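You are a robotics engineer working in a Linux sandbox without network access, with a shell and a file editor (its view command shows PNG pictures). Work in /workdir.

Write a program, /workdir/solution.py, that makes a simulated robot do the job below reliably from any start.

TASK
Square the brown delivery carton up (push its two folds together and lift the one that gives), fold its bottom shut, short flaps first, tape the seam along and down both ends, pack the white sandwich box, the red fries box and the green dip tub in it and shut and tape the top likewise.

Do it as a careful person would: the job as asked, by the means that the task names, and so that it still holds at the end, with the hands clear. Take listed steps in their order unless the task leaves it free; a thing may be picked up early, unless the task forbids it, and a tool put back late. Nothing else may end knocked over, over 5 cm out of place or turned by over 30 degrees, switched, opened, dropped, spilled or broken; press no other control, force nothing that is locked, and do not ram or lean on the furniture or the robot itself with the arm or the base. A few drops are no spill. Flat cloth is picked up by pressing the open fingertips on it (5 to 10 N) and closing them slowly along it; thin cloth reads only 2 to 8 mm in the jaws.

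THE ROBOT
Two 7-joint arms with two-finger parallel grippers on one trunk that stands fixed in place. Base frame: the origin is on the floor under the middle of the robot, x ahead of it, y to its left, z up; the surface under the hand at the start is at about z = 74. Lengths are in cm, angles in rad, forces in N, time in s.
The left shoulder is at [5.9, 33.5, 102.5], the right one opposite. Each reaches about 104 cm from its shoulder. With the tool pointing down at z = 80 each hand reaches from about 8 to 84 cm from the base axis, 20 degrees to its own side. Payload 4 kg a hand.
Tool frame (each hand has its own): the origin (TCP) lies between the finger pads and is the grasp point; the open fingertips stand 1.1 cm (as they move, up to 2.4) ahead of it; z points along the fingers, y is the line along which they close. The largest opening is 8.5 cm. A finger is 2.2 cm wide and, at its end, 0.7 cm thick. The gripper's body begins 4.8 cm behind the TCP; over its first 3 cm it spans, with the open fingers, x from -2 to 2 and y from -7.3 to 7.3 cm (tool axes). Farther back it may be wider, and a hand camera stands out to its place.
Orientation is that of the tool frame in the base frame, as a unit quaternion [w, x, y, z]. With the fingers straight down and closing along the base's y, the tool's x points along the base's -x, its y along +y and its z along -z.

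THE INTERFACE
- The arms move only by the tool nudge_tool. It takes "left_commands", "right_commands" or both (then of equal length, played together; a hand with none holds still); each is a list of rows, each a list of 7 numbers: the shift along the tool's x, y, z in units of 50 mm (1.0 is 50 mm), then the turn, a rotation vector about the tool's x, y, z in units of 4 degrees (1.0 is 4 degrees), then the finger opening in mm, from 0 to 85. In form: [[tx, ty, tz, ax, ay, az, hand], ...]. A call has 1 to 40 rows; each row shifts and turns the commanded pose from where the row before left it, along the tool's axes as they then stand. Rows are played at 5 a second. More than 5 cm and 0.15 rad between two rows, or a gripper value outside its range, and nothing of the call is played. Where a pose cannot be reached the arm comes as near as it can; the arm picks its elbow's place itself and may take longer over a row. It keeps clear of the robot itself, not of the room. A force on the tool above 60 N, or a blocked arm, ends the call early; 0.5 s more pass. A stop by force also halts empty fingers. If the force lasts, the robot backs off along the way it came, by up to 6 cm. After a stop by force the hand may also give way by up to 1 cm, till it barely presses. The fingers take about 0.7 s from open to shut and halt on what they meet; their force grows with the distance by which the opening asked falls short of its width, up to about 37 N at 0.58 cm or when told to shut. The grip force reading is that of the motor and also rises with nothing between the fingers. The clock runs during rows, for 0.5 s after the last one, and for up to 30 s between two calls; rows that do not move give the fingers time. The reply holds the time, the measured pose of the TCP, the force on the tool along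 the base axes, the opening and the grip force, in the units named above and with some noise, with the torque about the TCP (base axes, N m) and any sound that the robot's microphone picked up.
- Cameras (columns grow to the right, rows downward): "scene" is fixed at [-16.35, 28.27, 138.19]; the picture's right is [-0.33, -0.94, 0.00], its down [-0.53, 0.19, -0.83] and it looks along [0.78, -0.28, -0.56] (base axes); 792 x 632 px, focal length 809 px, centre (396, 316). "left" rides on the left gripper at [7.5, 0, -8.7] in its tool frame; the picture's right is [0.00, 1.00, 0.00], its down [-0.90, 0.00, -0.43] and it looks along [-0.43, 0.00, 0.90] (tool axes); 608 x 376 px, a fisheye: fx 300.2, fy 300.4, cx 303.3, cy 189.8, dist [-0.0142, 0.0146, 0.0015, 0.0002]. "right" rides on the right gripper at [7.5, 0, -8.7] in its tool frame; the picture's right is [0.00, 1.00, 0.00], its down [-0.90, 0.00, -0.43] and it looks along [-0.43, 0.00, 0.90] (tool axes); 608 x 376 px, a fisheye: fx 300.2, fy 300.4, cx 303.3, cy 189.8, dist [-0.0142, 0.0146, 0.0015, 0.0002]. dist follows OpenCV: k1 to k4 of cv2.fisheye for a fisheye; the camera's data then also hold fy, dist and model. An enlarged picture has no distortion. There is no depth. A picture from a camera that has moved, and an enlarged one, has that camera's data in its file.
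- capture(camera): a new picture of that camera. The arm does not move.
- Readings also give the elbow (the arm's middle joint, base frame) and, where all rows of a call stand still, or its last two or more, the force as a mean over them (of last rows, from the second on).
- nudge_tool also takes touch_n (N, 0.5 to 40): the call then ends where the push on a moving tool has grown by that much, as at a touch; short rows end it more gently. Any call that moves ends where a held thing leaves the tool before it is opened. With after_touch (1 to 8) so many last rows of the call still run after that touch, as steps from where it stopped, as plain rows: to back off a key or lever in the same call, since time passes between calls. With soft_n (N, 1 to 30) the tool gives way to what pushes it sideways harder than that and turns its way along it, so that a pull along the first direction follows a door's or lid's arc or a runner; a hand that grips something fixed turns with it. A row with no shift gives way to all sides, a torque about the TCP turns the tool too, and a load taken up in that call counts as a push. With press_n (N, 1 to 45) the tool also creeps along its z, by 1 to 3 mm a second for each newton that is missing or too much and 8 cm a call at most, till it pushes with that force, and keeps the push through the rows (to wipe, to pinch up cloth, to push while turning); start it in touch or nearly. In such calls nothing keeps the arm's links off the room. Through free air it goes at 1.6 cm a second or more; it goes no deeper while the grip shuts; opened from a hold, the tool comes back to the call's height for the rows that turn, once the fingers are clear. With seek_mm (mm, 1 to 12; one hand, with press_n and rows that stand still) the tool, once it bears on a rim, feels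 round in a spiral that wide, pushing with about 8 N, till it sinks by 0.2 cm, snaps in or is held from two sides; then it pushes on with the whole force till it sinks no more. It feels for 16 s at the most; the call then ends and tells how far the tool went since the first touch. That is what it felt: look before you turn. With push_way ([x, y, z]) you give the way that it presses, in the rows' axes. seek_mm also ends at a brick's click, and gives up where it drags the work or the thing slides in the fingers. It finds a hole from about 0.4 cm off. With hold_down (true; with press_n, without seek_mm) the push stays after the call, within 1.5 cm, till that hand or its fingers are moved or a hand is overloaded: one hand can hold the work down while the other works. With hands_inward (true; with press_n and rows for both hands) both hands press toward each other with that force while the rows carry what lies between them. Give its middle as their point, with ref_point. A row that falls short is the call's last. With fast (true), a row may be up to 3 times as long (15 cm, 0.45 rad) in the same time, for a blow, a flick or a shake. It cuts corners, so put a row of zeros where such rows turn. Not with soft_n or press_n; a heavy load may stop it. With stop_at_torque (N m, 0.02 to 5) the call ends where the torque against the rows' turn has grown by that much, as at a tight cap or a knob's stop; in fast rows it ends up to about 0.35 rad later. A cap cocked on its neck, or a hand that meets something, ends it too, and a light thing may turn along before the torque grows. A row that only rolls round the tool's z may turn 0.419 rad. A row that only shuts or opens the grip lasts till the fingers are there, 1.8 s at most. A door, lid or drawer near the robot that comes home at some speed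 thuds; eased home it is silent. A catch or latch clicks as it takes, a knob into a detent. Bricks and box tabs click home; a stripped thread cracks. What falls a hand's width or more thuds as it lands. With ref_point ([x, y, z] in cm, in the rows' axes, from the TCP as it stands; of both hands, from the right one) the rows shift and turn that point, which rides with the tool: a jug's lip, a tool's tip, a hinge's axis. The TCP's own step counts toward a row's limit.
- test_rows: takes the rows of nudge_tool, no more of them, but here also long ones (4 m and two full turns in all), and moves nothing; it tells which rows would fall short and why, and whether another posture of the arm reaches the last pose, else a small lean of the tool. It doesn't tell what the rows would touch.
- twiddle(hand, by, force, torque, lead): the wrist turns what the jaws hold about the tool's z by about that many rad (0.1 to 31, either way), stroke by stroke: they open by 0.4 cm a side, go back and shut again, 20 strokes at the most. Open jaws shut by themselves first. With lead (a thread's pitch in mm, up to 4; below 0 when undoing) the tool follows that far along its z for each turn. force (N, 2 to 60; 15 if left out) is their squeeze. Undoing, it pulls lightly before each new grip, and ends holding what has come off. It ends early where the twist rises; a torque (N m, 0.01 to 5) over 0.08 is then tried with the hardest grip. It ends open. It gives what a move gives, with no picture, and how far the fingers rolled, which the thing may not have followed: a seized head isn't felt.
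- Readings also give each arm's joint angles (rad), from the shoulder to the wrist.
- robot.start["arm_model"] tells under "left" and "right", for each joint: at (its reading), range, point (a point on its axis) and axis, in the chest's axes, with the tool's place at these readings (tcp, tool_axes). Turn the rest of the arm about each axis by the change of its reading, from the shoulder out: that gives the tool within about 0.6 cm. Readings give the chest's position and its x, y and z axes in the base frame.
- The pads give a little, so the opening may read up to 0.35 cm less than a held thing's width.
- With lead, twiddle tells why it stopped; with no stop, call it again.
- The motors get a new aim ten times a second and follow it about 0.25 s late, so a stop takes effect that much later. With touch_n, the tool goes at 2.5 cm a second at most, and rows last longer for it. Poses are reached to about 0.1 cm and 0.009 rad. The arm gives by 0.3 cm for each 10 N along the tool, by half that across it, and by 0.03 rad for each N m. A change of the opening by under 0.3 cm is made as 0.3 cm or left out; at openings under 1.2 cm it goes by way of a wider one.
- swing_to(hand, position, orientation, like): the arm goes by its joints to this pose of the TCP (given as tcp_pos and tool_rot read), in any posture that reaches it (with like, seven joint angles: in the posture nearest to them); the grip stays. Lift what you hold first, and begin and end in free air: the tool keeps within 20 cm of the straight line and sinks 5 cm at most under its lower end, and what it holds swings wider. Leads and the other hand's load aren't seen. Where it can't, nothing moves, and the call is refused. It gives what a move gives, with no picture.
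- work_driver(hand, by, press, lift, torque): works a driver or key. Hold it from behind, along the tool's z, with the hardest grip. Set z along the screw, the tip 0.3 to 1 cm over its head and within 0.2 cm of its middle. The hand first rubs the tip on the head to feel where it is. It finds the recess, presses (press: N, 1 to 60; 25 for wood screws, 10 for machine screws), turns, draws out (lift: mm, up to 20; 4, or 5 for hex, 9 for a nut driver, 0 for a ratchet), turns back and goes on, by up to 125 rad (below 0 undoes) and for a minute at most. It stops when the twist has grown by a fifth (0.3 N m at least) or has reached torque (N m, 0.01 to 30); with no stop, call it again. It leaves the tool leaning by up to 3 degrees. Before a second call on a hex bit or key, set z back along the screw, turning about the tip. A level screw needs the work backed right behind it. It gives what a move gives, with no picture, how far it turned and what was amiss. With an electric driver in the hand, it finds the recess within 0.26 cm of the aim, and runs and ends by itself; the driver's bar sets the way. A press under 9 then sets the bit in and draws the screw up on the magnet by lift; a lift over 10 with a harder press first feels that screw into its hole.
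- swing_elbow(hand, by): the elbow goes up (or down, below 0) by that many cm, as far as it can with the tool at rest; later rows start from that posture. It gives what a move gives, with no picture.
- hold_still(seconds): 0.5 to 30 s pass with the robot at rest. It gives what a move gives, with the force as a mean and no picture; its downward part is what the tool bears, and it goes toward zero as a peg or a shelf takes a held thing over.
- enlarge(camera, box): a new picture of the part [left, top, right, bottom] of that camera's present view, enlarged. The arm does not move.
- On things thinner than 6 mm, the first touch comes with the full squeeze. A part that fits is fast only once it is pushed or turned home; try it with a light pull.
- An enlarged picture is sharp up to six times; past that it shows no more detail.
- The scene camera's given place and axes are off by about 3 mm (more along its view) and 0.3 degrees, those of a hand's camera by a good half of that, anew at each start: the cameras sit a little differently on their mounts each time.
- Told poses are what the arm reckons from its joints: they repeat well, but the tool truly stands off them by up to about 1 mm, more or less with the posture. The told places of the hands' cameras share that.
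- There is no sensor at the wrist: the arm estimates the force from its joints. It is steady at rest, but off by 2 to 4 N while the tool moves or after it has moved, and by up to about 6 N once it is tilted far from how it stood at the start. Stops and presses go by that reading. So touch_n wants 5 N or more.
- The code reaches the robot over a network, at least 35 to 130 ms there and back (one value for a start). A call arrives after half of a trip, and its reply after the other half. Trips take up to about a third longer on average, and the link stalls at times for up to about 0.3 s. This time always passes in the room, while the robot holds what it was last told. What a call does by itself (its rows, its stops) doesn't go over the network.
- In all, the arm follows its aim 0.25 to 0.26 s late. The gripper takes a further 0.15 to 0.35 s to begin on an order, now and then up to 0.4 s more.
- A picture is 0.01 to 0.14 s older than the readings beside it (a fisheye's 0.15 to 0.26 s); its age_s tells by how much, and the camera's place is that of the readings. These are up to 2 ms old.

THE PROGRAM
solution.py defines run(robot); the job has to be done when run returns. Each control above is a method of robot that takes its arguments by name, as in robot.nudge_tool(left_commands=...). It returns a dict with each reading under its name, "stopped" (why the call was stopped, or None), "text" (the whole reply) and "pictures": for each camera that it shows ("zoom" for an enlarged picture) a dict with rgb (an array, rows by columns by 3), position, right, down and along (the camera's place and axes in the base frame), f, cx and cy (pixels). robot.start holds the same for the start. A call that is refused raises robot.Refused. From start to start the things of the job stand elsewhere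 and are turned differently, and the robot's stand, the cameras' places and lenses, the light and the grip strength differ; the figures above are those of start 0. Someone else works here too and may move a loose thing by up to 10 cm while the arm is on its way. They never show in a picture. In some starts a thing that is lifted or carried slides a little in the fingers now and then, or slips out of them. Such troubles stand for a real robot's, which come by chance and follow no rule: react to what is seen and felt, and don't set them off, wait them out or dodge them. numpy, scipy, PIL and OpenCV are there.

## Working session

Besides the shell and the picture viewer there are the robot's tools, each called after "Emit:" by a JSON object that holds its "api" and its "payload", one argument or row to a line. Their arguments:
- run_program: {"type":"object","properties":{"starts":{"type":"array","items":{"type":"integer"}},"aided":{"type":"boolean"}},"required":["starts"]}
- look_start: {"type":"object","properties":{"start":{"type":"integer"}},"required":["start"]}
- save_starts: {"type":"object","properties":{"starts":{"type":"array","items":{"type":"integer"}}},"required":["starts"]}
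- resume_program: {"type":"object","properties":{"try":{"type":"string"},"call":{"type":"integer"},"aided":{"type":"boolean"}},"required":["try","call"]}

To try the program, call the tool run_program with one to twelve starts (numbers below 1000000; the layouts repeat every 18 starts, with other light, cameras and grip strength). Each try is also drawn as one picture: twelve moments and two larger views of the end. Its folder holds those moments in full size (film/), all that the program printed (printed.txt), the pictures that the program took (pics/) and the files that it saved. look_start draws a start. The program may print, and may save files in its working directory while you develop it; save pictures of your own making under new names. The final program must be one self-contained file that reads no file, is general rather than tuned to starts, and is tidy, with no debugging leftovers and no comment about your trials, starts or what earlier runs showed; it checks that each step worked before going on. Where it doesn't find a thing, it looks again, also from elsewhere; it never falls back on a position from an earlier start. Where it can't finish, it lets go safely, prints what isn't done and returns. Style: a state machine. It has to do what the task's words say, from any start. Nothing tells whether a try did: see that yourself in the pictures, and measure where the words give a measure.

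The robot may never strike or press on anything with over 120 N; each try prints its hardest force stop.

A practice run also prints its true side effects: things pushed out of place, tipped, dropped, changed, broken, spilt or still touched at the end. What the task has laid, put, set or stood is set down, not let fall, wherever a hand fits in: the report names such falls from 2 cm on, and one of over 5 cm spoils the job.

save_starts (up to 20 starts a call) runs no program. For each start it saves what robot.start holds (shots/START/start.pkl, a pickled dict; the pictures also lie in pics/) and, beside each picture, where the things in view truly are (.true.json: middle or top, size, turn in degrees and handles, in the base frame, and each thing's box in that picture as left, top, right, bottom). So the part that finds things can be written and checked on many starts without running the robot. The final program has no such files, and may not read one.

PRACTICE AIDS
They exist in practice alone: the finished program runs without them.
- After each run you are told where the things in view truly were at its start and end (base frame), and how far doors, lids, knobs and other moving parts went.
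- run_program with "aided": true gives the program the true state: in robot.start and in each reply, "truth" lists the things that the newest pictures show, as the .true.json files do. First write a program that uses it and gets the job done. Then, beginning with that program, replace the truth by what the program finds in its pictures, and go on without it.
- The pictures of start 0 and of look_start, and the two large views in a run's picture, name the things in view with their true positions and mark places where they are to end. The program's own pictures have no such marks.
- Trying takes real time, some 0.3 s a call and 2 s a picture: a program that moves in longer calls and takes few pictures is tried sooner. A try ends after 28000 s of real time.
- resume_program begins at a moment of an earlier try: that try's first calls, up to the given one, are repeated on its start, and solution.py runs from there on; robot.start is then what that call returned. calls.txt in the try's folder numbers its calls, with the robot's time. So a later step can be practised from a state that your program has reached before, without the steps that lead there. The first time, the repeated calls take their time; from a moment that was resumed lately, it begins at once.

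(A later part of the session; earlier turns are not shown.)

Emit:
{"api": "run_program", "payload": {
  "starts": [302,303,304,305,306,307,308,309,310,311,312,313]
}}

```text
start 302: the program ran to its end; ended at 956 s after 448 calls; force stops 0; side effects: none; picture: runs/055_start302/film.png
truly, at the start (base frame, cm): brown delivery carton middle [63.5, -22.5, 74.2], turned -90.0 degrees; white sandwich box middle [79.0, 22.5, 77.3], turned 2.0 degrees; brown delivery carton inside top [59.0, -22.5, 82.8], turned -90.0 degrees; red fries box middle [79.0, 13.0, 77.2], turned -3.0 degrees; green dip tub middle [79.0, 4.0, 77.1], turned 0.0 degrees; brown delivery carton front bottom flap middle [54.1, -22.5, 74.2], turned to 0.0 degrees (shut 90.0, open 0.0); brown delivery carton back bottom flap middle [54.1, -39.5, 75.2], turned to 0.0 degrees (shut 90.0, open 0.0); brown delivery carton left bottom flap middle [54.5, -19.0, 74.9], turned to 0.0 degrees (shut 90.0, open 0.0); brown delivery carton right bottom flap middle [54.5, -43.0, 74.5], turned to -0.0 degrees (shut 90.0, open 0.0); brown delivery carton back wall middle [63.5, -39.5, 75.2], turned to 178.0 degrees (shut 90.0, open 0.0); brown delivery carton left wall middle [63.5, -19.0, 74.9], turned to 2.0 degrees (shut 90.0, open 0.0); brown delivery carton right wall middle [63.5, -43.0, 74.5], turned to 2.0 degrees (shut 90.0, open 0.0); brown delivery carton left top flap middle [72.5, -19.0, 74.9], turned to 0.0 degrees (shut 90.0, open 0.0); brown delivery carton front top flap middle [72.9, -22.5, 74.2], turned to 0.0 degrees (shut 90.0, open 0.0); brown delivery carton back top flap middle [72.9, -39.5, 75.2], turned to 0.0 degrees (shut 90.0, open 0.0); brown delivery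 carton right top flap middle [72.5, -43.0, 74.5], turned to -0.0 degrees (shut 90.0, open 0.0)
truly, at the end (base frame, cm): brown delivery carton middle [70.0, -19.7, 79.2], turned -67.0 degrees; brown delivery carton back wall middle [54.0, -26.6, 79.2], turned to 90.2 degrees (shut 90.0, open 0.0); brown delivery carton back top flap middle [58.0, -24.9, 84.3], turned to 90.0 degrees (shut 90.0, open 0.0); brown delivery carton right top flap middle [65.1, -30.4, 83.9], turned to 90.0 degrees (shut 90.0, open 0.0)
truly, parts that move: brown delivery carton front bottom flap turns from 90 (shut) to 0 (open) degrees: 0 at the start, -0.1 to 90.3 on the way, 90 at the end; brown delivery carton back bottom flap turns from 90 (shut) to 0 (open) degrees: 0 at the start, -0.2 to 90.3 on the way, 90 at the end; brown delivery carton left bottom flap turns from 90 (shut) to 0 (open) degrees: 0 at the start, 0 to 130.4 on the way, 89.7 at the end; brown delivery carton right bottom flap turns from 90 (shut) to 0 (open) degrees: -0 at the start, -0 to 126 on the way, 89.7 at the end; brown delivery carton back wall turns from 90 (shut) to 0 (open) degrees: 178 at the start, 45 to 178 on the way, 90.2 at the end; brown delivery carton left wall turns from 90 (shut) to 0 (open) degrees: 2 at the start, 2 to 135 on the way, 89.8 at the end; brown delivery carton right wall turns from 90 (shut) to 0 (open) degrees: 2 at the start, 2 to 135 on the way, 89.8 at the end; brown delivery carton left top flap turns from 90 (shut) to 0 (open) degrees: 0 at the start, 0 to 117.5 on the way, 90 at the end
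The carton is packed and taped.

start 303: the program ran to its end; ended at 575 s after 238 calls; force stops 0; side effects: none; picture: runs/055_start303/film.png
truly, at the start (base frame, cm): white sandwich box middle [83.1, 7.1, 77.3], turned -122.0 degrees; brown delivery carton inside top [64.0, -17.5, 82.8], turned -90.0 degrees; red fries box middle [75.3, 12.5, 77.2], turned -127.0 degrees; green dip tub middle [67.9, 17.6, 77.1], turned -124.0 degrees; brown delivery carton back bottom flap middle [59.1, -34.5, 75.2], turned to 0.0 degrees (shut 90.0, open 0.0); brown delivery carton front bottom flap middle [59.1, -17.5, 74.2], turned to 0.0 degrees (shut 90.0, open 0.0); brown delivery carton left bottom flap middle [59.5, -14.0, 74.9], turned to 0.0 degrees (shut 90.0, open 0.0); brown delivery carton right bottom flap middle [59.5, -38.0, 74.5], turned to -0.0 degrees (shut 90.0, open 0.0); brown delivery carton back wall middle [68.5, -34.5, 75.2], turned to 178.0 degrees (shut 90.0, open 0.0); brown delivery carton left wall middle [68.5, -14.0, 74.9], turned to 2.0 degrees (shut 90.0, open 0.0); brown delivery carton right wall middle [68.5, -38.0, 74.5], turned to 2.0 degrees (shut 90.0, open 0.0); brown delivery carton back top flap middle [77.9, -34.5, 75.2], turned to 0.0 degrees (shut 90.0, open 0.0); brown delivery carton front top flap middle [77.9, -17.5, 74.2], turned to 0.0 degrees (shut 90.0, open 0.0); brown delivery carton left top flap middle [77.5, -14.0, 74.9], turned to 0.0 degrees (shut 90.0, open 0.0); brown delivery carton right top flap middle [77.5, -38.0, 74.5], turned to -0.0 degrees (shut 90.0, open 0.0)
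truly, at the end (base frame, cm): brown delivery carton middle [57.7, -17.4, 87.6], turned -64.0 degrees; white sandwich box middle [83.1, 7.1, 77.3], turned -122.0 degrees; brown delivery carton inside top [65.5, -13.6, 92.1], turned -64.0 degrees; red fries box middle [75.3, 12.5, 77.2], turned -127.0 degrees; green dip tub middle [67.9, 17.6, 77.1], turned -124.0 degrees; brown delivery carton right wall middle [70.8, -24.6, 87.6], turned to 89.9 degrees (shut 90.0, open 0.0); red tape gun middle [92.5, -46.5, 76.9], turned 95.0 degrees; brown delivery carton right bottom flap middle [69.0, -20.7, 92.5], turned to 87.5 degrees (shut 90.0, open 0.0)
truly, parts that move: brown delivery carton back bottom flap turns from 90 (shut) to 0 (open) degrees: 0 at the start, 0 to 90.3 on the way, 51.7 at the end; brown delivery carton front bottom flap turns from 90 (shut) to 0 (open) degrees: 0 at the start, -0.3 to 90.3 on the way, 51.7 at the end; brown delivery carton left bottom flap turns from 90 (shut) to 0 (open) degrees: 0 at the start, 0 to 129.7 on the way, 87.5 at the end; brown delivery carton right bottom flap turns from 90 (shut) to 0 (open) degrees: -0 at the start, -0 to 126.6 on the way, 87.5 at the end; brown delivery carton back wall turns from 90 (shut) to 0 (open) degrees: 178 at the start, 45 to 178 on the way, 90.1 at the end; brown delivery carton left wall turns from 90 (shut) to 0 (open) degrees: 2 at the start, 2 to 135 on the way, 89.9 at the end; brown delivery carton right wall turns from 90 (shut) to 0 (open) degrees: 2 at the start, 2 to 135 on the way, 89.9 at the end; brown delivery carton back top flap turns from 90 (shut) to 0 (open) degrees: 0 at the start, -0.3 to 0.9 on the way, 0.9 at the end
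tape: the tape gun slipped out of the fingers
locate_gun: the tape gun is not to be seen
locate_gun: the tape gun is not to be seen
locate_gun: the tape gun is not to be seen
locate_gun: the tape gun is not to be seen
locate_gun: the tape gun is not to be seen
Not done: taping its bottom, packing it, taping its top

start 304: the program ran to its end; ended at 995 s after 452 calls; force stops 0; side effects: none; picture: runs/055_start304/film.png
truly, at the start (base frame, cm): brown delivery carton middle [60.8, -13.4, 74.2], turned -45.0 degrees; white sandwich box middle [44.3, 0.5, 77.3], turned -137.0 degrees; brown delivery carton inside top [57.7, -16.6, 82.8], turned -45.0 degrees; red fries box middle [38.1, 7.7, 77.2], turned -142.0 degrees; green dip tub middle [32.2, 14.5, 77.1], turned -139.0 degrees; brown delivery carton left bottom flap middle [52.0, -17.3, 74.9], turned to 0.0 degrees (shut 90.0, open 0.0); brown delivery carton front bottom flap middle [54.2, -20.1, 74.2], turned to 0.0 degrees (shut 90.0, open 0.0); black order board middle [38.4, 7.3, 74.6], turned -139.0 degrees; brown delivery carton left wall middle [58.3, -11.0, 74.9], turned to 2.0 degrees (shut 90.0, open 0.0); brown delivery carton back bottom flap middle [66.2, -32.1, 75.2], turned to 0.0 degrees (shut 90.0, open 0.0); brown delivery carton left top flap middle [64.7, -4.6, 74.9], turned to 0.0 degrees (shut 90.0, open 0.0); brown delivery carton back wall middle [72.8, -25.4, 75.2], turned to 178.0 degrees (shut 90.0, open 0.0); brown delivery carton front top flap middle [67.4, -6.8, 74.2], turned to 0.0 degrees (shut 90.0, open 0.0); brown delivery carton back top flap middle [79.5, -18.8, 75.2], turned to 0.0 degrees (shut 90.0, open 0.0); carton leaflet middle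 [93.0, 6.7, 87.3], turned -45.0 degrees
truly, at the end (base frame, cm): brown delivery carton middle [71.7, -16.6, 79.2], turned -65.0 degrees; brown delivery carton back wall middle [55.9, -24.0, 79.2], turned to 90.2 degrees (shut 90.0, open 0.0); brown delivery carton back top flap middle [59.8, -22.2, 84.3], turned to 90.1 degrees (shut 90.0, open 0.0)
truly, parts that move: brown delivery carton left bottom flap turns from 90 (shut) to 0 (open) degrees: 0 at the start, 0 to 128.9 on the way, 89.7 at the end; brown delivery carton front bottom flap turns from 90 (shut) to 0 (open) degrees: 0 at the start, 0 to 90.3 on the way, 90 at the end; brown delivery carton left wall turns from 90 (shut) to 0 (open) degrees: 2 at the start, 2 to 135 on the way, 89.8 at the end; brown delivery carton back bottom flap turns from 90 (shut) to 0 (open) degrees: 0 at the start, 0 to 90.3 on the way, 90 at the end; brown delivery carton left top flap turns from 90 (shut) to 0 (open) degrees: 0 at the start, 0 to 117.7 on the way, 90 at the end; brown delivery carton back wall turns from 90 (shut) to 0 (open) degrees: 178 at the start, 45 to 178 on the way, 90.2 at the end; brown delivery carton front top flap turns from 90 (shut) to 0 (open) degrees: 0 at the start, 0 to 90.3 on the way, 90.3 at the end; brown delivery carton back top flap turns from 90 (shut) to 0 (open) degrees: 0 at the start, -0.3 to 90.3 on the way, 90.1 at the end
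The carton is packed and taped.

start 305: the program ran to its end; ended at 907 s after 422 calls; force stops 0; side effects: none; picture: runs/055_start305/film.png
truly, at the start (base frame, cm): brown delivery carton middle [61.0, -14.7, 74.2], turned -46.0 degrees; white sandwich box middle [38.6, 21.7, 77.3], turned 42.0 degrees; brown delivery carton inside top [57.8, -17.7, 82.8], turned -46.0 degrees; red fries box middle [44.8, 14.4, 77.2], turned 37.0 degrees; green dip tub middle [50.5, 7.5, 77.1], turned 40.0 degrees; black order board middle [44.4, 14.8, 74.6], turned 40.0 degrees; brown delivery carton left top flap middle [65.1, -5.9, 74.9], turned to 0.0 degrees (shut 90.0, open 0.0); brown delivery carton left bottom flap middle [52.1, -18.3, 74.9], turned to 0.0 degrees (shut 90.0, open 0.0); brown delivery carton left wall middle [58.6, -12.1, 74.9], turned to 2.0 degrees (shut 90.0, open 0.0); brown delivery carton front top flap middle [67.8, -8.2, 74.2], turned to 0.0 degrees (shut 90.0, open 0.0); brown delivery carton front bottom flap middle [54.2, -21.1, 74.2], turned to 0.0 degrees (shut 90.0, open 0.0); carton leaflet middle [89.9, 15.9, 87.3], turned -42.0 degrees; brown delivery carton back bottom flap middle [65.9, -33.4, 75.2], turned to 0.0 degrees (shut 90.0, open 0.0)
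truly, at the end (base frame, cm): brown delivery carton middle [73.6, -12.5, 79.2], turned -64.0 degrees; roller grill leaflet middle [44.8, 81.6, 87.3], turned -45.0 degrees
truly, parts that move: brown delivery carton left top flap turns from 90 (shut) to 0 (open) degrees: 0 at the start, 0 to 117.8 on the way, 90 at the end; brown delivery carton left bottom flap turns from 90 (shut) to 0 (open) degrees: 0 at the start, 0 to 129.6 on the way, 89.7 at the end; brown delivery carton left wall turns from 90 (shut) to 0 (open) degrees: 2 at the start, 2 to 135 on the way, 89.8 at the end; brown delivery carton front top flap turns from 90 (shut) to 0 (open) degrees: 0 at the start, -1.2 to 90.3 on the way, 90.3 at the end; brown delivery carton front bottom flap turns from 90 (shut) to 0 (open) degrees: 0 at the start, 0 to 90.3 on the way, 90 at the end; brown delivery carton back bottom flap turns from 90 (shut) to 0 (open) degrees: 0 at the start, -0.1 to 90.3 on the way, 90 at the end; brown delivery carton right wall turns from 90 (shut) to 0 (open) degrees: 2 at the start, 2 to 128.6 on the way, 89.8 at the end; brown delivery carton right bottom flap turns from 90 (shut) to 0 (open) degrees: -0 at the start, -0 to 127.9 on the way, 89.7 at the end
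The carton is packed and taped.

start 306: the program ran to its end; ended at 662 s after 355 calls; force stops 0; side effects: none; picture: runs/055_start306/film.png
truly, at the start (base frame, cm): brown delivery carton middle [59.9, -4.4, 74.2], turned -61.0 degrees; white sandwich box middle [51.8, 20.3, 77.3], turned -159.0 degrees; brown delivery carton inside top [56.0, -6.5, 82.8], turned -61.0 degrees; red fries box middle [48.7, 29.2, 77.2], turned -164.0 degrees; green dip tub middle [45.8, 37.7, 77.1], turned -161.0 degrees; black order board middle [48.9, 28.8, 74.6], turned -161.0 degrees; brown delivery carton left bottom flap middle [50.3, -5.7, 74.9], turned to 0.0 degrees (shut 90.0, open 0.0); brown delivery carton front bottom flap middle [51.7, -8.9, 74.2], turned to 0.0 degrees (shut 90.0, open 0.0); brown delivery carton left wall middle [58.2, -1.3, 74.9], turned to 2.0 degrees (shut 90.0, open 0.0); brown delivery carton back bottom flap middle [60.0, -23.8, 75.2], turned to 0.0 degrees (shut 90.0, open 0.0); brown delivery carton right bottom flap middle [62.0, -26.6, 74.5], turned to -0.0 degrees (shut 90.0, open 0.0); brown delivery carton back wall middle [68.2, -19.2, 75.2], turned to 178.0 degrees (shut 90.0, open 0.0); brown delivery carton left top flap middle [66.0, 3.1, 74.9], turned to 0.0 degrees (shut 90.0, open 0.0); brown delivery carton front top flap middle [68.1, 0.2, 74.2], turned to 0.0 degrees (shut 90.0, open 0.0); brown delivery carton right wall middle [69.9, -22.3, 74.5], turned to 2.0 degrees (shut 90.0, open 0.0); brown delivery carton back top flap middle [76.4, -14.6, 75.2], turned to 0.0 degrees (shut 90.0, open 0.0)
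truly, at the end (base frame, cm): brown delivery carton middle [73.2, -6.5, 79.2], turned -61.0 degrees; white sandwich box middle [61.7, -4.6, 76.9], turned -149.0 degrees; brown delivery carton inside top [65.6, -10.7, 74.8], turned -61.0 degrees; red fries box middle [65.5, -10.7, 76.4], turned -151.0 degrees; green dip tub middle [45.8, 37.7, 77.1], turned -161.0 degrees; brown delivery carton right top flap middle [71.5, -21.3, 88.2], turned to 1.3 degrees (shut 90.0, open 0.0); brown delivery carton back top flap middle [58.1, -15.0, 88.6], turned to 1.1 degrees (shut 90.0, open 0.0); brown delivery carton front top flap middle [73.2, -6.5, 88.6], turned to -0.4 degrees (shut 90.0, open 0.0); brown delivery carton right wall middle [71.5, -21.4, 79.2], turned to 89.7 degrees (shut 90.0, open 0.0); tower sandwich leaflet middle [41.3, 85.1, 118.3], turned -45.0 degrees; brown delivery carton back wall middle [58.1, -15.0, 79.2], turned to 90.3 degrees (shut 90.0, open 0.0); brown delivery carton right bottom flap middle [69.4, -17.7, 74.6], turned to 89.8 degrees (shut 90.0, open 0.0); red tape gun middle [89.4, -30.5, 76.9], turned 34.0 degrees; brown delivery carton left top flap middle [59.7, -0.1, 88.2], turned to -0.0 degrees (shut 90.0, open 0.0); black order board middle [48.9, 28.8, 74.6], turned -161.0 degrees; brown delivery carton back bottom flap middle [61.8, -12.9, 74.2], turned to 90.1 degrees (shut 90.0, open 0.0)
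truly, parts that move: brown delivery carton left bottom flap turns from 90 (shut) to 0 (open) degrees: 0 at the start, 0 to 130.1 on the way, 89.8 at the end; brown delivery carton front bottom flap turns from 90 (shut) to 0 (open) degrees: 0 at the start, 0 to 90.3 on the way, 90.1 at the end; brown delivery carton left wall turns from 90 (shut) to 0 (open) degrees: 2 at the start, 2 to 135 on the way, 89.7 at the end; brown delivery carton back bottom flap turns from 90 (shut) to 0 (open) degrees: 0 at the start, 0 to 90.3 on the way, 90.1 at the end; brown delivery carton right bottom flap turns from 90 (shut) to 0 (open) degrees: -0 at the start, -0 to 127.5 on the way, 89.8 at the end; brown delivery carton back wall turns from 90 (shut) to 0 (open) degrees: 178 at the start, 45 to 178 on the way, 90.3 at the end; brown delivery carton left top flap turns from 90 (shut) to 0 (open) degrees: 0 at the start, 0 to 0 on the way, -0 at the end; brown delivery carton front top flap turns from 90 (shut) to 0 (open) degrees: 0 at the start, -0.5 to 1.2 on the way, -0.4 at the end
locate_food: the fries box is not to be seen
locate_food: the fries box is not to be seen
locate_food: the fries box is not to be seen
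locate_food: the fries box is not to be seen
locate_food: the fries box is not to be seen
Not done: packing it, taping its top

start 307: the program ran to its end; ended at 998 s after 460 calls; force stops 0; side effects: none; picture: runs/055_start307/film.png
truly, at the start (base frame, cm): brown delivery carton middle [62.9, -20.1, 74.2], turned -99.0 degrees; white sandwich box middle [80.8, 1.9, 77.3], turned 180.0 degrees; brown delivery carton inside top [58.5, -19.4, 82.8], turned -99.0 degrees; red fries box middle [81.2, 11.3, 77.2], turned 175.0 degrees; green dip tub middle [81.6, 20.3, 77.1], turned 178.0 degrees; brown delivery carton back bottom flap middle [50.9, -35.4, 75.2], turned to 0.0 degrees (shut 90.0, open 0.0); brown delivery carton right bottom flap middle [50.8, -38.9, 74.5], turned to -0.0 degrees (shut 90.0, open 0.0); brown delivery carton back wall middle [60.2, -36.9, 75.2], turned to 178.0 degrees (shut 90.0, open 0.0); brown delivery carton front bottom flap middle [53.6, -18.6, 74.2], turned to 0.0 degrees (shut 90.0, open 0.0); brown delivery carton right wall middle [59.7, -40.4, 74.5], turned to 2.0 degrees (shut 90.0, open 0.0); brown delivery carton left bottom flap middle [54.6, -15.2, 74.9], turned to 0.0 degrees (shut 90.0, open 0.0); brown delivery carton left wall middle [63.4, -16.6, 74.9], turned to 2.0 degrees (shut 90.0, open 0.0); brown delivery carton back top flap middle [69.5, -38.4, 75.2], turned to 0.0 degrees (shut 90.0, open 0.0); brown delivery carton right top flap middle [68.5, -41.8, 74.5], turned to -0.0 degrees (shut 90.0, open 0.0); black order board middle [81.2, 10.8, 74.6], turned 178.0 degrees; brown delivery carton front top flap middle [72.2, -21.6, 74.2], turned to 0.0 degrees (shut 90.0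, open 0.0)
truly, at the end (base frame, cm): brown delivery carton middle [69.7, -19.8, 79.2], turned -67.0 degrees; brown delivery carton back wall middle [53.8, -26.8, 79.2], turned to 90.2 degrees (shut 90.0, open 0.0); brown delivery carton back top flap middle [57.8, -25.0, 84.3], turned to 90.0 degrees (shut 90.0, open 0.0); brown delivery carton right top flap middle [64.9, -30.5, 83.9], turned to 90.0 degrees (shut 90.0, open 0.0)
truly, parts that move: brown delivery carton back bottom flap turns from 90 (shut) to 0 (open) degrees: 0 at the start, 0 to 90.3 on the way, 90 at the end; brown delivery carton right bottom flap turns from 90 (shut) to 0 (open) degrees: -0 at the start, -0 to 128.2 on the way, 89.7 at the end; brown delivery carton back wall turns from 90 (shut) to 0 (open) degrees: 178 at the start, 45 to 178 on the way, 90.2 at the end; brown delivery carton front bottom flap turns from 90 (shut) to 0 (open) degrees: 0 at the start, 0 to 90.3 on the way, 90 at the end; brown delivery carton right wall turns from 90 (shut) to 0 (open) degrees: 2 at the start, 2 to 93.4 on the way, 89.8 at the end; brown delivery carton left bottom flap turns from 90 (shut) to 0 (open) degrees: 0 at the start, 0 to 128.7 on the way, 89.7 at the end; brown delivery carton left wall turns from 90 (shut) to 0 (open) degrees: 2 at the start, 2 to 135 on the way, 89.8 at the end; brown delivery carton back top flap turns from 90 (shut) to 0 (open) degrees: 0 at the start, -0.2 to 90.3 on the way, 90 at the end
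The carton is packed and taped.

start 308: the program ran to its end; ended at 968 s after 449 calls; force stops 0; side effects: none; picture: runs/055_start308/film.png
truly, at the start (base frame, cm): brown delivery carton middle [62.6, -1.9, 74.2], turned -48.0 degrees; white sandwich box middle [60.5, 31.4, 77.3], turned -74.0 degrees; brown delivery carton inside top [59.3, -4.9, 82.8], turned -48.0 degrees; red fries box middle [51.3, 29.0, 77.2], turned -79.0 degrees; green dip tub middle [42.6, 26.7, 77.1], turned -76.0 degrees; black order board middle [51.8, 29.1, 74.6], turned -76.0 degrees; brown delivery carton left bottom flap middle [53.5, -5.2, 74.9], turned to 0.0 degrees (shut 90.0, open 0.0); brown delivery carton front bottom flap middle [55.6, -8.1, 74.2], turned to 0.0 degrees (shut 90.0, open 0.0); brown delivery carton left wall middle [60.3, 0.7, 74.9], turned to 2.0 degrees (shut 90.0, open 0.0); brown delivery carton back bottom flap middle [66.8, -20.8, 75.2], turned to 0.0 degrees (shut 90.0, open 0.0); brown delivery carton left top flap middle [67.0, 6.7, 74.9], turned to 0.0 degrees (shut 90.0, open 0.0); brown delivery carton right bottom flap middle [69.5, -23.2, 74.5], turned to -0.0 degrees (shut 90.0, open 0.0); brown delivery carton back wall middle [73.9, -14.6, 75.2], turned to 178.0 degrees (shut 90.0, open 0.0); brown delivery carton front top flap middle [69.6, 4.3, 74.2], turned to 0.0 degrees (shut 90.0, open 0.0)
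truly, at the end (base frame, cm): brown delivery carton middle [76.5, -6.9, 79.2], turned -61.0 degrees; black order board middle [51.8, 29.1, 74.6], turned -76.0 degrees; roller grill leaflet middle [48.4, 85.1, 87.3], turned -45.0 degrees
truly, parts that move: brown delivery carton left bottom flap turns from 90 (shut) to 0 (open) degrees: 0 at the start, 0 to 129.9 on the way, 89.7 at the end; brown delivery carton front bottom flap turns from 90 (shut) to 0 (open) degrees: 0 at the start, -0.1 to 90.3 on the way, 90 at the end; brown delivery carton left wall turns from 90 (shut) to 0 (open) degrees: 2 at the start, 2 to 135 on the way, 89.6 at the end; brown delivery carton back bottom flap turns from 90 (shut) to 0 (open) degrees: 0 at the start, 0 to 90.3 on the way, 90 at the end; brown delivery carton left top flap turns from 90 (shut) to 0 (open) degrees: 0 at the start, 0 to 118.3 on the way, 90 at the end; brown delivery carton right bottom flap turns from 90 (shut) to 0 (open) degrees: -0 at the start, -0 to 126.7 on the way, 89.7 at the end; brown delivery carton back wall turns from 90 (shut) to 0 (open) degrees: 178 at the start, 45 to 178 on the way, 90.4 at the end; brown delivery carton front top flap turns from 90 (shut) to 0 (open) degrees: 0 at the start, -1.1 to 90.3 on the way, 90.3 at the end
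pass_on: the sandwich box slipped out of the fingers
The carton is packed and taped.

start 309: the program ran to its end; ended at 970 s after 441 calls; force stops 0; side effects: none; picture: runs/055_start309/film.png
truly, at the start (base frame, cm): brown delivery carton middle [60.7, 1.3, 74.2], turned -44.0 degrees; white sandwich box middle [46.4, 18.7, 77.3], turned -130.0 degrees; brown delivery carton inside top [57.6, -1.9, 82.8], turned -44.0 degrees; red fries box middle [39.4, 25.1, 77.2], turned -135.0 degrees; green dip tub middle [32.7, 31.1, 77.1], turned -132.0 degrees; black order board middle [39.7, 24.7, 74.6], turned -132.0 degrees; brown delivery carton front bottom flap middle [54.2, -5.4, 74.2], turned to 0.0 degrees (shut 90.0, open 0.0); brown delivery carton left bottom flap middle [51.9, -2.7, 74.9], turned to 0.0 degrees (shut 90.0, open 0.0); brown delivery carton back bottom flap middle [66.3, -17.3, 75.2], turned to 0.0 degrees (shut 90.0, open 0.0); brown delivery carton left wall middle [58.2, 3.8, 74.9], turned to 2.0 degrees (shut 90.0, open 0.0); brown delivery carton back wall middle [72.9, -10.6, 75.2], turned to 178.0 degrees (shut 90.0, open 0.0); brown delivery carton left top flap middle [64.5, 10.2, 74.9], turned to 0.0 degrees (shut 90.0, open 0.0); brown delivery carton front top flap middle [67.3, 8.0, 74.2], turned to 0.0 degrees (shut 90.0, open 0.0); brown delivery carton back top flap middle [79.4, -3.9, 75.2], turned to 0.0 degrees (shut 90.0, open 0.0)
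truly, at the end (base frame, cm): brown delivery carton middle [74.3, -12.0, 79.2], turned -67.0 degrees; black order board middle [39.7, 24.7, 74.6], turned -132.0 degrees
truly, parts that move: brown delivery carton front bottom flap turns from 90 (shut) to 0 (open) degrees: 0 at the start, 0 to 90.3 on the way, 90 at the end; brown delivery carton left bottom flap turns from 90 (shut) to 0 (open) degrees: 0 at the start, 0 to 130.1 on the way, 89.7 at the end; brown delivery carton back bottom flap turns from 90 (shut) to 0 (open) degrees: 0 at the start, -0.2 to 90.3 on the way, 90 at the end; brown delivery carton left wall turns from 90 (shut) to 0 (open) degrees: 2 at the start, 2 to 135 on the way, 89.8 at the end; brown delivery carton back wall turns from 90 (shut) to 0 (open) degrees: 178 at the start, 45 to 178 on the way, 90.2 at the end; brown delivery carton left top flap turns from 90 (shut) to 0 (open) degrees: 0 at the start, 0 to 117.9 on the way, 90 at the end; brown delivery carton front top flap turns from 90 (shut) to 0 (open) degrees: 0 at the start, -0.2 to 90.3 on the way, 90.3 at the end; brown delivery carton back top flap turns from 90 (shut) to 0 (open) degrees: 0 at the start, -0.1 to 90.3 on the way, 90 at the end
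The carton is packed and taped.

start 310: the program ran to its end; ended at 917 s after 422 calls; force stops 0; side effects: none; picture: runs/055_start310/film.png
truly, at the start (base frame, cm): brown delivery carton middle [60.8, -13.4, 74.2], turned -45.0 degrees; white sandwich box middle [53.7, 12.1, 77.3], turned -58.0 degrees; brown delivery carton inside top [57.7, -16.6, 82.8], turned -45.0 degrees; red fries box middle [45.5, 7.3, 77.2], turned -63.0 degrees; green dip tub middle [37.7, 2.8, 77.1], turned -60.0 degrees; black order board middle [45.9, 7.6, 74.6], turned -60.0 degrees; brown delivery carton left bottom flap middle [52.0, -17.3, 74.9], turned to 0.0 degrees (shut 90.0, open 0.0); brown delivery carton front bottom flap middle [54.2, -20.1, 74.2], turned to 0.0 degrees (shut 90.0, open 0.0); brown delivery carton left top flap middle [64.7, -4.6, 74.9], turned to 0.0 degrees (shut 90.0, open 0.0); brown delivery carton left wall middle [58.3, -11.0, 74.9], turned to 2.0 degrees (shut 90.0, open 0.0); brown delivery carton front top flap middle [67.4, -6.8, 74.2], turned to 0.0 degrees (shut 90.0, open 0.0); brown delivery carton back bottom flap middle [66.2, -32.1, 75.2], turned to 0.0 degrees (shut 90.0, open 0.0); brown delivery carton right bottom flap middle [68.9, -34.3, 74.5], turned to -0.0 degrees (shut 90.0, open 0.0); brown delivery carton back wall middle [72.8, -25.5, 75.2], turned to 178.0 degrees (shut 90.0, open 0.0); brown delivery carton right wall middle [75.3, -28.0, 74.5], turned to 2.0 degrees (shut 90.0, open 0.0); brown delivery carton back top flap middle [79.5, -18.8, 75.2], turned to 0.0 degrees (shut 90.0, open 0.0)
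truly, at the end (base frame, cm): brown delivery carton middle [72.2, -16.4, 79.2], turned -65.0 degrees; roller grill leaflet middle [41.3, 78.0, 87.3], turned -45.0 degrees; brown delivery carton back wall middle [56.5, -23.9, 79.2], turned to 90.1 degrees (shut 90.0, open 0.0); brown delivery carton back top flap middle [60.4, -22.1, 84.3], turned to 90.0 degrees (shut 90.0, open 0.0)
truly, parts that move: brown delivery carton left bottom flap turns from 90 (shut) to 0 (open) degrees: 0 at the start, 0 to 131.6 on the way, 89.7 at the end; brown delivery carton front bottom flap turns from 90 (shut) to 0 (open) degrees: 0 at the start, -0.1 to 90.3 on the way, 90 at the end; brown delivery carton left top flap turns from 90 (shut) to 0 (open) degrees: 0 at the start, 0 to 117.2 on the way, 90 at the end; brown delivery carton left wall turns from 90 (shut) to 0 (open) degrees: 2 at the start, 2 to 135 on the way, 89.9 at the end; brown delivery carton front top flap turns from 90 (shut) to 0 (open) degrees: 0 at the start, -0.3 to 90.3 on the way, 90.3 at the end; brown delivery carton back bottom flap turns from 90 (shut) to 0 (open) degrees: 0 at the start, -0.2 to 90.3 on the way, 90 at the end; brown delivery carton right bottom flap turns from 90 (shut) to 0 (open) degrees: -0 at the start, -0 to 126 on the way, 89.7 at the end; brown delivery carton back wall turns from 90 (shut) to 0 (open) degrees: 178 at the start, 45 to 178 on the way, 90.1 at the end
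The carton is packed and taped.

start 311: the program ran to its end; ended at 947 s after 436 calls; force stops 0; side effects: none; picture: runs/055_start311/film.png
truly, at the start (base frame, cm): brown delivery carton middle [60.3, -16.5, 74.2], turned -33.0 degrees; white sandwich box middle [47.6, 7.3, 77.3], turned -112.0 degrees; brown delivery carton inside top [57.9, -20.3, 82.8], turned -33.0 degrees; red fries box middle [38.9, 11.1, 77.2], turned -117.0 degrees; green dip tub middle [30.7, 14.7, 77.1], turned -114.0 degrees; brown delivery carton front bottom flap middle [55.3, -24.4, 74.2], turned to 0.0 degrees (shut 90.0, open 0.0); brown delivery carton left bottom flap middle [52.5, -22.2, 74.9], turned to 0.0 degrees (shut 90.0, open 0.0); black order board middle [39.4, 10.9, 74.6], turned -114.0 degrees; brown delivery carton back bottom flap middle [69.5, -33.6, 75.2], turned to 0.0 degrees (shut 90.0, open 0.0); brown delivery carton right bottom flap middle [72.7, -35.2, 74.5], turned to -0.0 degrees (shut 90.0, open 0.0); brown delivery carton left wall middle [57.4, -14.6, 74.9], turned to 2.0 degrees (shut 90.0, open 0.0); brown delivery carton back wall middle [74.6, -25.7, 75.2], turned to 178.0 degrees (shut 90.0, open 0.0); brown delivery carton left top flap middle [62.3, -7.1, 74.9], turned to 0.0 degrees (shut 90.0, open 0.0); brown delivery carton right wall middle [77.6, -27.6, 74.5], turned to 2.0 degrees (shut 90.0, open 0.0); brown delivery carton front top flap middle [65.4, -8.6, 74.2], turned to 0.0 degrees (shut 90.0, open 0.0); brown delivery carton back top flap middle [79.7, -17.8, 75.2], turned to 0.0 degrees (shut 90.0, open 0.0)
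truly, at the end (base frame, cm): brown delivery carton middle [71.5, -16.2, 79.2], turned -66.0 degrees; roller grill leaflet middle [41.3, 78.0, 87.3], turned -45.0 degrees; brown delivery carton back wall middle [55.6, -23.1, 79.2], turned to 90.2 degrees (shut 90.0, open 0.0); brown delivery carton back top flap middle [59.6, -21.4, 84.3], turned to 90.0 degrees (shut 90.0, open 0.0)
truly, parts that move: brown delivery carton front bottom flap turns from 90 (shut) to 0 (open) degrees: 0 at the start, 0 to 90.3 on the way, 90 at the end; brown delivery carton left bottom flap turns from 90 (shut) to 0 (open) degrees: 0 at the start, 0 to 130.1 on the way, 89.7 at the end; brown delivery carton back bottom flap turns from 90 (shut) to 0 (open) degrees: 0 at the start, 0 to 90.3 on the way, 90 at the end; brown delivery carton right bottom flap turns from 90 (shut) to 0 (open) degrees: -0 at the start, -0 to 127.2 on the way, 89.7 at the end; brown delivery carton left wall turns from 90 (shut) to 0 (open) degrees: 2 at the start, 2 to 135 on the way, 89.8 at the end; brown delivery carton back wall turns from 90 (shut) to 0 (open) degrees: 178 at the start, 45 to 178 on the way, 90.2 at the end; brown delivery carton left top flap turns from 90 (shut) to 0 (open) degrees: 0 at the start, 0 to 117 on the way, 90 at the end; brown delivery carton right wall turns from 90 (shut) to 0 (open) degrees: 2 at the start, 2 to 129.3 on the way, 89.8 at the end
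The carton is packed and taped.

start 312: the program ran to its end; ended at 929 s after 439 calls; force stops 0; side effects: none; picture: runs/055_start312/film.png
truly, at the start (base frame, cm): brown delivery carton middle [63.8, -10.7, 74.2], turned -53.0 degrees; white sandwich box middle [59.2, 18.8, 77.3], turned -51.0 degrees; brown delivery carton inside top [60.3, -13.4, 82.8], turned -53.0 degrees; red fries box middle [51.7, 13.0, 77.2], turned -56.0 degrees; green dip tub middle [44.5, 7.6, 77.1], turned -53.0 degrees; brown delivery carton front bottom flap middle [56.3, -16.3, 74.2], turned to 0.0 degrees (shut 90.0, open 0.0); brown delivery carton left bottom flap middle [54.5, -13.2, 74.9], turned to 0.0 degrees (shut 90.0, open 0.0); brown delivery carton back bottom flap middle [66.4, -29.9, 75.2], turned to 0.0 degrees (shut 90.0, open 0.0); black order board middle [52.1, 13.4, 74.6], turned -53.0 degrees; brown delivery carton right bottom flap middle [68.8, -32.5, 74.5], turned to -0.0 degrees (shut 90.0, open 0.0); brown delivery carton left wall middle [61.8, -7.9, 74.9], turned to 2.0 degrees (shut 90.0, open 0.0); brown delivery carton back wall middle [73.9, -24.4, 75.2], turned to 178.0 degrees (shut 90.0, open 0.0); brown delivery carton right wall middle [76.1, -27.2, 74.5], turned to 2.0 degrees (shut 90.0, open 0.0); brown delivery carton left top flap middle [69.0, -2.5, 74.9], turned to 0.0 degrees (shut 90.0, open 0.0); brown delivery carton front top flap middle [71.4, -5.1, 74.2], turned to 0.0 degrees (shut 90.0, open 0.0); brown delivery carton back top flap middle [81.5, -18.8, 75.2], turned to 0.0 degrees (shut 90.0, open 0.0)
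truly, at the end (base frame, cm): brown delivery carton middle [75.5, -14.0, 79.2], turned -61.0 degrees; roller grill leaflet middle [44.8, 81.6, 87.3], turned -45.0 degrees
truly, parts that move: brown delivery carton front bottom flap turns from 90 (shut) to 0 (open) degrees: 0 at the start, 0 to 90.3 on the way, 90 at the end; brown delivery carton left bottom flap turns from 90 (shut) to 0 (open) degrees: 0 at the start, 0 to 129.3 on the way, 89.7 at the end; brown delivery carton back bottom flap turns from 90 (shut) to 0 (open) degrees: 0 at the start, 0 to 90.3 on the way, 90 at the end; brown delivery carton right bottom flap turns from 90 (shut) to 0 (open) degrees: -0 at the start, -0 to 126.2 on the way, 89.7 at the end; brown delivery carton left wall turns from 90 (shut) to 0 (open) degrees: 2 at the start, 2 to 135 on the way, 89.8 at the end; brown delivery carton back wall turns from 90 (shut) to 0 (open) degrees: 178 at the start, 45 to 178 on the way, 90.2 at the end; brown delivery carton right wall turns from 90 (shut) to 0 (open) degrees: 2 at the start, 2 to 128.2 on the way, 89.8 at the end; brown delivery carton left top flap turns from 90 (shut) to 0 (open) degrees: 0 at the start, 0 to 117.3 on the way, 90 at the end
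The carton is packed and taped.

start 313: the program ran to its end; ended at 1022 s after 452 calls; force stops 0; side effects: none; picture: runs/055_start313/film.png
truly, at the start (base frame, cm): brown delivery carton middle [60.8, -15.5, 74.2], turned -100.0 degrees; white sandwich box middle [87.9, 13.3, 77.3], turned -89.0 degrees; brown delivery carton inside top [56.4, -14.8, 82.8], turned -100.0 degrees; red fries box middle [78.4, 13.5, 77.2], turned -94.0 degrees; green dip tub middle [69.4, 13.7, 77.1], turned -91.0 degrees; brown delivery carton back wall middle [57.8, -32.3, 75.2], turned to 178.0 degrees (shut 90.0, open 0.0); brown delivery carton right wall middle [57.2, -35.8, 74.5], turned to 2.0 degrees (shut 90.0, open 0.0); brown delivery carton back top flap middle [67.1, -33.9, 75.2], turned to 0.0 degrees (shut 90.0, open 0.0); brown delivery carton right top flap middle [66.1, -37.3, 74.5], turned to -0.0 degrees (shut 90.0, open 0.0); brown delivery carton back bottom flap middle [48.6, -30.6, 75.2], turned to 0.0 degrees (shut 90.0, open 0.0); brown delivery carton right bottom flap middle [48.4, -34.2, 74.5], turned to -0.0 degrees (shut 90.0, open 0.0); brown delivery carton front top flap middle [70.0, -17.2, 74.2], turned to 0.0 degrees (shut 90.0, open 0.0); brown delivery carton front bottom flap middle [51.5, -13.9, 74.2], turned to 0.0 degrees (shut 90.0, open 0.0); brown delivery carton left wall middle [61.4, -12.1, 74.9], turned to 2.0 degrees (shut 90.0, open 0.0); brown delivery carton left top flap middle [70.3, -13.6, 74.9], turned to 0.0 degrees (shut 90.0, open 0.0); brown delivery carton left bottom flap middle [52.5, -10.5, 74.9], turned to 0.0 degrees (shut 90.0, open 0.0)
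truly, at the end (base frame, cm): brown delivery carton middle [69.3, -22.0, 79.2], turned -68.0 degrees; brown delivery carton back wall middle [53.2, -28.6, 79.2], turned to 90.2 degrees (shut 90.0, open 0.0); brown delivery carton back top flap middle [57.2, -27.0, 84.3], turned to 90.1 degrees (shut 90.0, open 0.0); brown delivery carton right top flap middle [64.2, -32.6, 83.9], turned to 90.0 degrees (shut 90.0, open 0.0); brown delivery carton right wall middle [65.8, -36.6, 79.2], turned to 89.8 degrees (shut 90.0, open 0.0)
truly, parts that move: brown delivery carton back wall turns from 90 (shut) to 0 (open) degrees: 178 at the start, 45 to 178 on the way, 90.2 at the end; brown delivery carton right wall turns from 90 (shut) to 0 (open) degrees: 2 at the start, 2 to 135 on the way, 89.8 at the end; brown delivery carton back top flap turns from 90 (shut) to 0 (open) degrees: 0 at the start, -0.5 to 90.3 on the way, 90.1 at the end; brown delivery carton right top flap turns from 90 (shut) to 0 (open) degrees: -0 at the start, -0 to 116.1 on the way, 90 at the end; brown delivery carton back bottom flap turns from 90 (shut) to 0 (open) degrees: 0 at the start, 0 to 90.3 on the way, 90 at the end; brown delivery carton right bottom flap turns from 90 (shut) to 0 (open) degrees: -0 at the start, -0 to 128 on the way, 89.7 at the end; brown delivery carton front top flap turns from 90 (shut) to 0 (open) degrees: 0 at the start, -0.4 to 90.3 on the way, 90.3 at the end; brown delivery carton front bottom flap turns from 90 (shut) to 0 (open) degrees: 0 at the start, -0.1 to 90.3 on the way, 90 at the end
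The carton is packed and taped.
```

```bash
cd /workdir && ls runs/055_start306/pics/*scene.png | tail -22 | xargs -n1 basename | tr '\n' ' '; echo; ls runs/055_start303/pics/*scene.png | tail -28 | xargs -n1 basename | tr '\n' ' '; echo; sed -n '/def pack/,/def slide_food/p' src/50_job.py; tail -22 runs/055_start306/calls.txt | tr '\n' ';'; cat runs/055_start306/pics/$(ls runs/055_start306/pics | tail -2 | head -1)
```

```text
299_scene.png 303_scene.png 307_scene.png 311_scene.png 315_scene.png 319_scene.png 323_scene.png 327_scene.png 331_scene.png 335_scene.png 339_scene.png 343_scene.png 347_scene.png 351_scene.png 355_scene.png 359_scene.png 363_scene.png 367_scene.png 371_scene.png 375_scene.png 379_scene.png 383_scene.png 
131_scene.png 140_scene.png 154_scene.png 165_scene.png 169_scene.png 173_scene.png 177_scene.png 181_scene.png 187_scene.png 191_scene.png 195_scene.png 199_scene.png 203_scene.png 207_scene.png 211_scene.png 215_scene.png 219_scene.png 223_scene.png 227_scene.png 231_scene.png 235_scene.png 239_scene.png 243_scene.png 247_scene.png 251_scene.png 255_scene.png 259_scene.png 263_scene.png 
    def pack(self):
        """Choose how to go on with the next piece of food: it may first have to be passed on, or slid to where it can be."""
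        name = next(iter(self.food))
        self.put_back()
        self.put_right()
        if self.grip('right', name, self.food, packing=True):
            return self.put_in
        return self.pass_on if any(self.grip(hand, name, self.food) for hand in HANDS) else self.slide_food

    def put_in(self):
        arms, name = self.arms, next(iter(self.food))
        self.pick('right', name, 22, lambda held: self.box @ berths(name, held, self.packed)[0], packing=True)
        lowered, final = (berth @ arms.held['right'] for berth in berths(name, arms.held['right'], self.packed))
        self.find_carton(right=[lowered.moved(21 * Z), lowered])
        self.lead(step=1.5, right=[lowered.moved(21 * Z), lowered.moved(7 * Z)])
        if not self.lead(step=0.5, touch=8, right=lowered.moved(0.5 * Z)):
            self.lead(step=0.4, hold=2, right=[final.moved(0.5 * Z), final])
        place = arms.pose('right') @ arms.held['right'].inverse()
        if place.p[2] - TABLE + SIZE[name][2] > self.deck - 0.5:
            raise Trouble(f'the {name} does not go in')
        self.release('right')
        self.food[name] = Pose.on_table(*place.p[:2], place.yaw, place.p[2] - TABLE)
        arms.move(step=2, hold=1, right=arms.aim['right'].moved((TABLE + 22 - place.p[2]) * Z))
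        return self.locate_food

    def locate_food(self):
        """See whether the piece of food that was held last lies in the carton, or where else."""
        name = next(iter(self.food))
        guess, find = self.food[name], lambda place: self.eyes.food(name, place)
        hand = min(HANDS, key=lambda hand: self.arms.pose(hand).gap(guess)[0])
        self.box = self.eyes.carton(self.box, self.shape) or self.box
        seen = self.food[name] = find(guess) or self.look_around(name, guess, find, [hand])
        if outside(self.box.local(seen.p), HALF_LENGTH, HALF_WIDTH) < -1.5:
            self.packed[name] = self.box.inverse() @ self.food.pop(name)
        elif self.bench.off_board(seen.p) < 0:
            self.food[name] = Pose.on_table(*seen.p[:2], seen.yaw, BOARD)
        return self.pack if self.food else self.fold_short

    def pass_on(self):
        """Take a piece of food by any grip and set it down beside the carton."""
        name = next(iter(self.food))
        hand = 'left' if self.grip('left', name, self.food) else 'right'
        lift = 8 if self.box.local(self.food[name].p)[0] < -HALF_LENGTH else 22

        def spot(held):
            turns = range(0, 360, 15 if name == TUB else 180)
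            return min((self.bench.spot(self.box) @ Pose(0 * X, rot(Z, turn)) for turn in turns),
                       key=lambda place: awkwardness(hand, place @ held, self.box))

        self.pick(hand, name, lift, spot)
        place = spot(self.arms.held[hand])
        self.set_down(hand, place, lift - 1)
        self.food[name] = place
        return self.pack

    def slide_food(self):
334 638.2 s capture;335 638.3 s capture;336 643.0 s nudge_tool;337 643.1 s capture;338 643.4 s capture;339 643.5 s capture;340 647.6 s nudge_tool;341 647.7 s capture;342 648.0 s capture;343 648.1 s capture;344 652.2 s nudge_tool;345 652.3 s capture;346 652.6 s capture;347 652.7 s capture;348 657.0 s nudge_tool;349 657.1 s capture;350 657.4 s capture;351 657.5 s capture;352 661.6 s nudge_tool;353 661.7 s capture;354 661.9 s capture;355 662.2 s capture;{"position": [75.92, -28.7, 121.3], "right": [0.0011, -1.0, -0.0011], "down": [-0.9968, -0.001, -0.0799], "along": [0.0799, 0.0011, -0.9968], "f": 300.2, "cx": 303.3, "cy": 189.8, "fy": 300.4, "dist": [-0.0142, 0.0146, 0.0015, 0.0002], "model": "fisheye", "age_s": 0.239}
```

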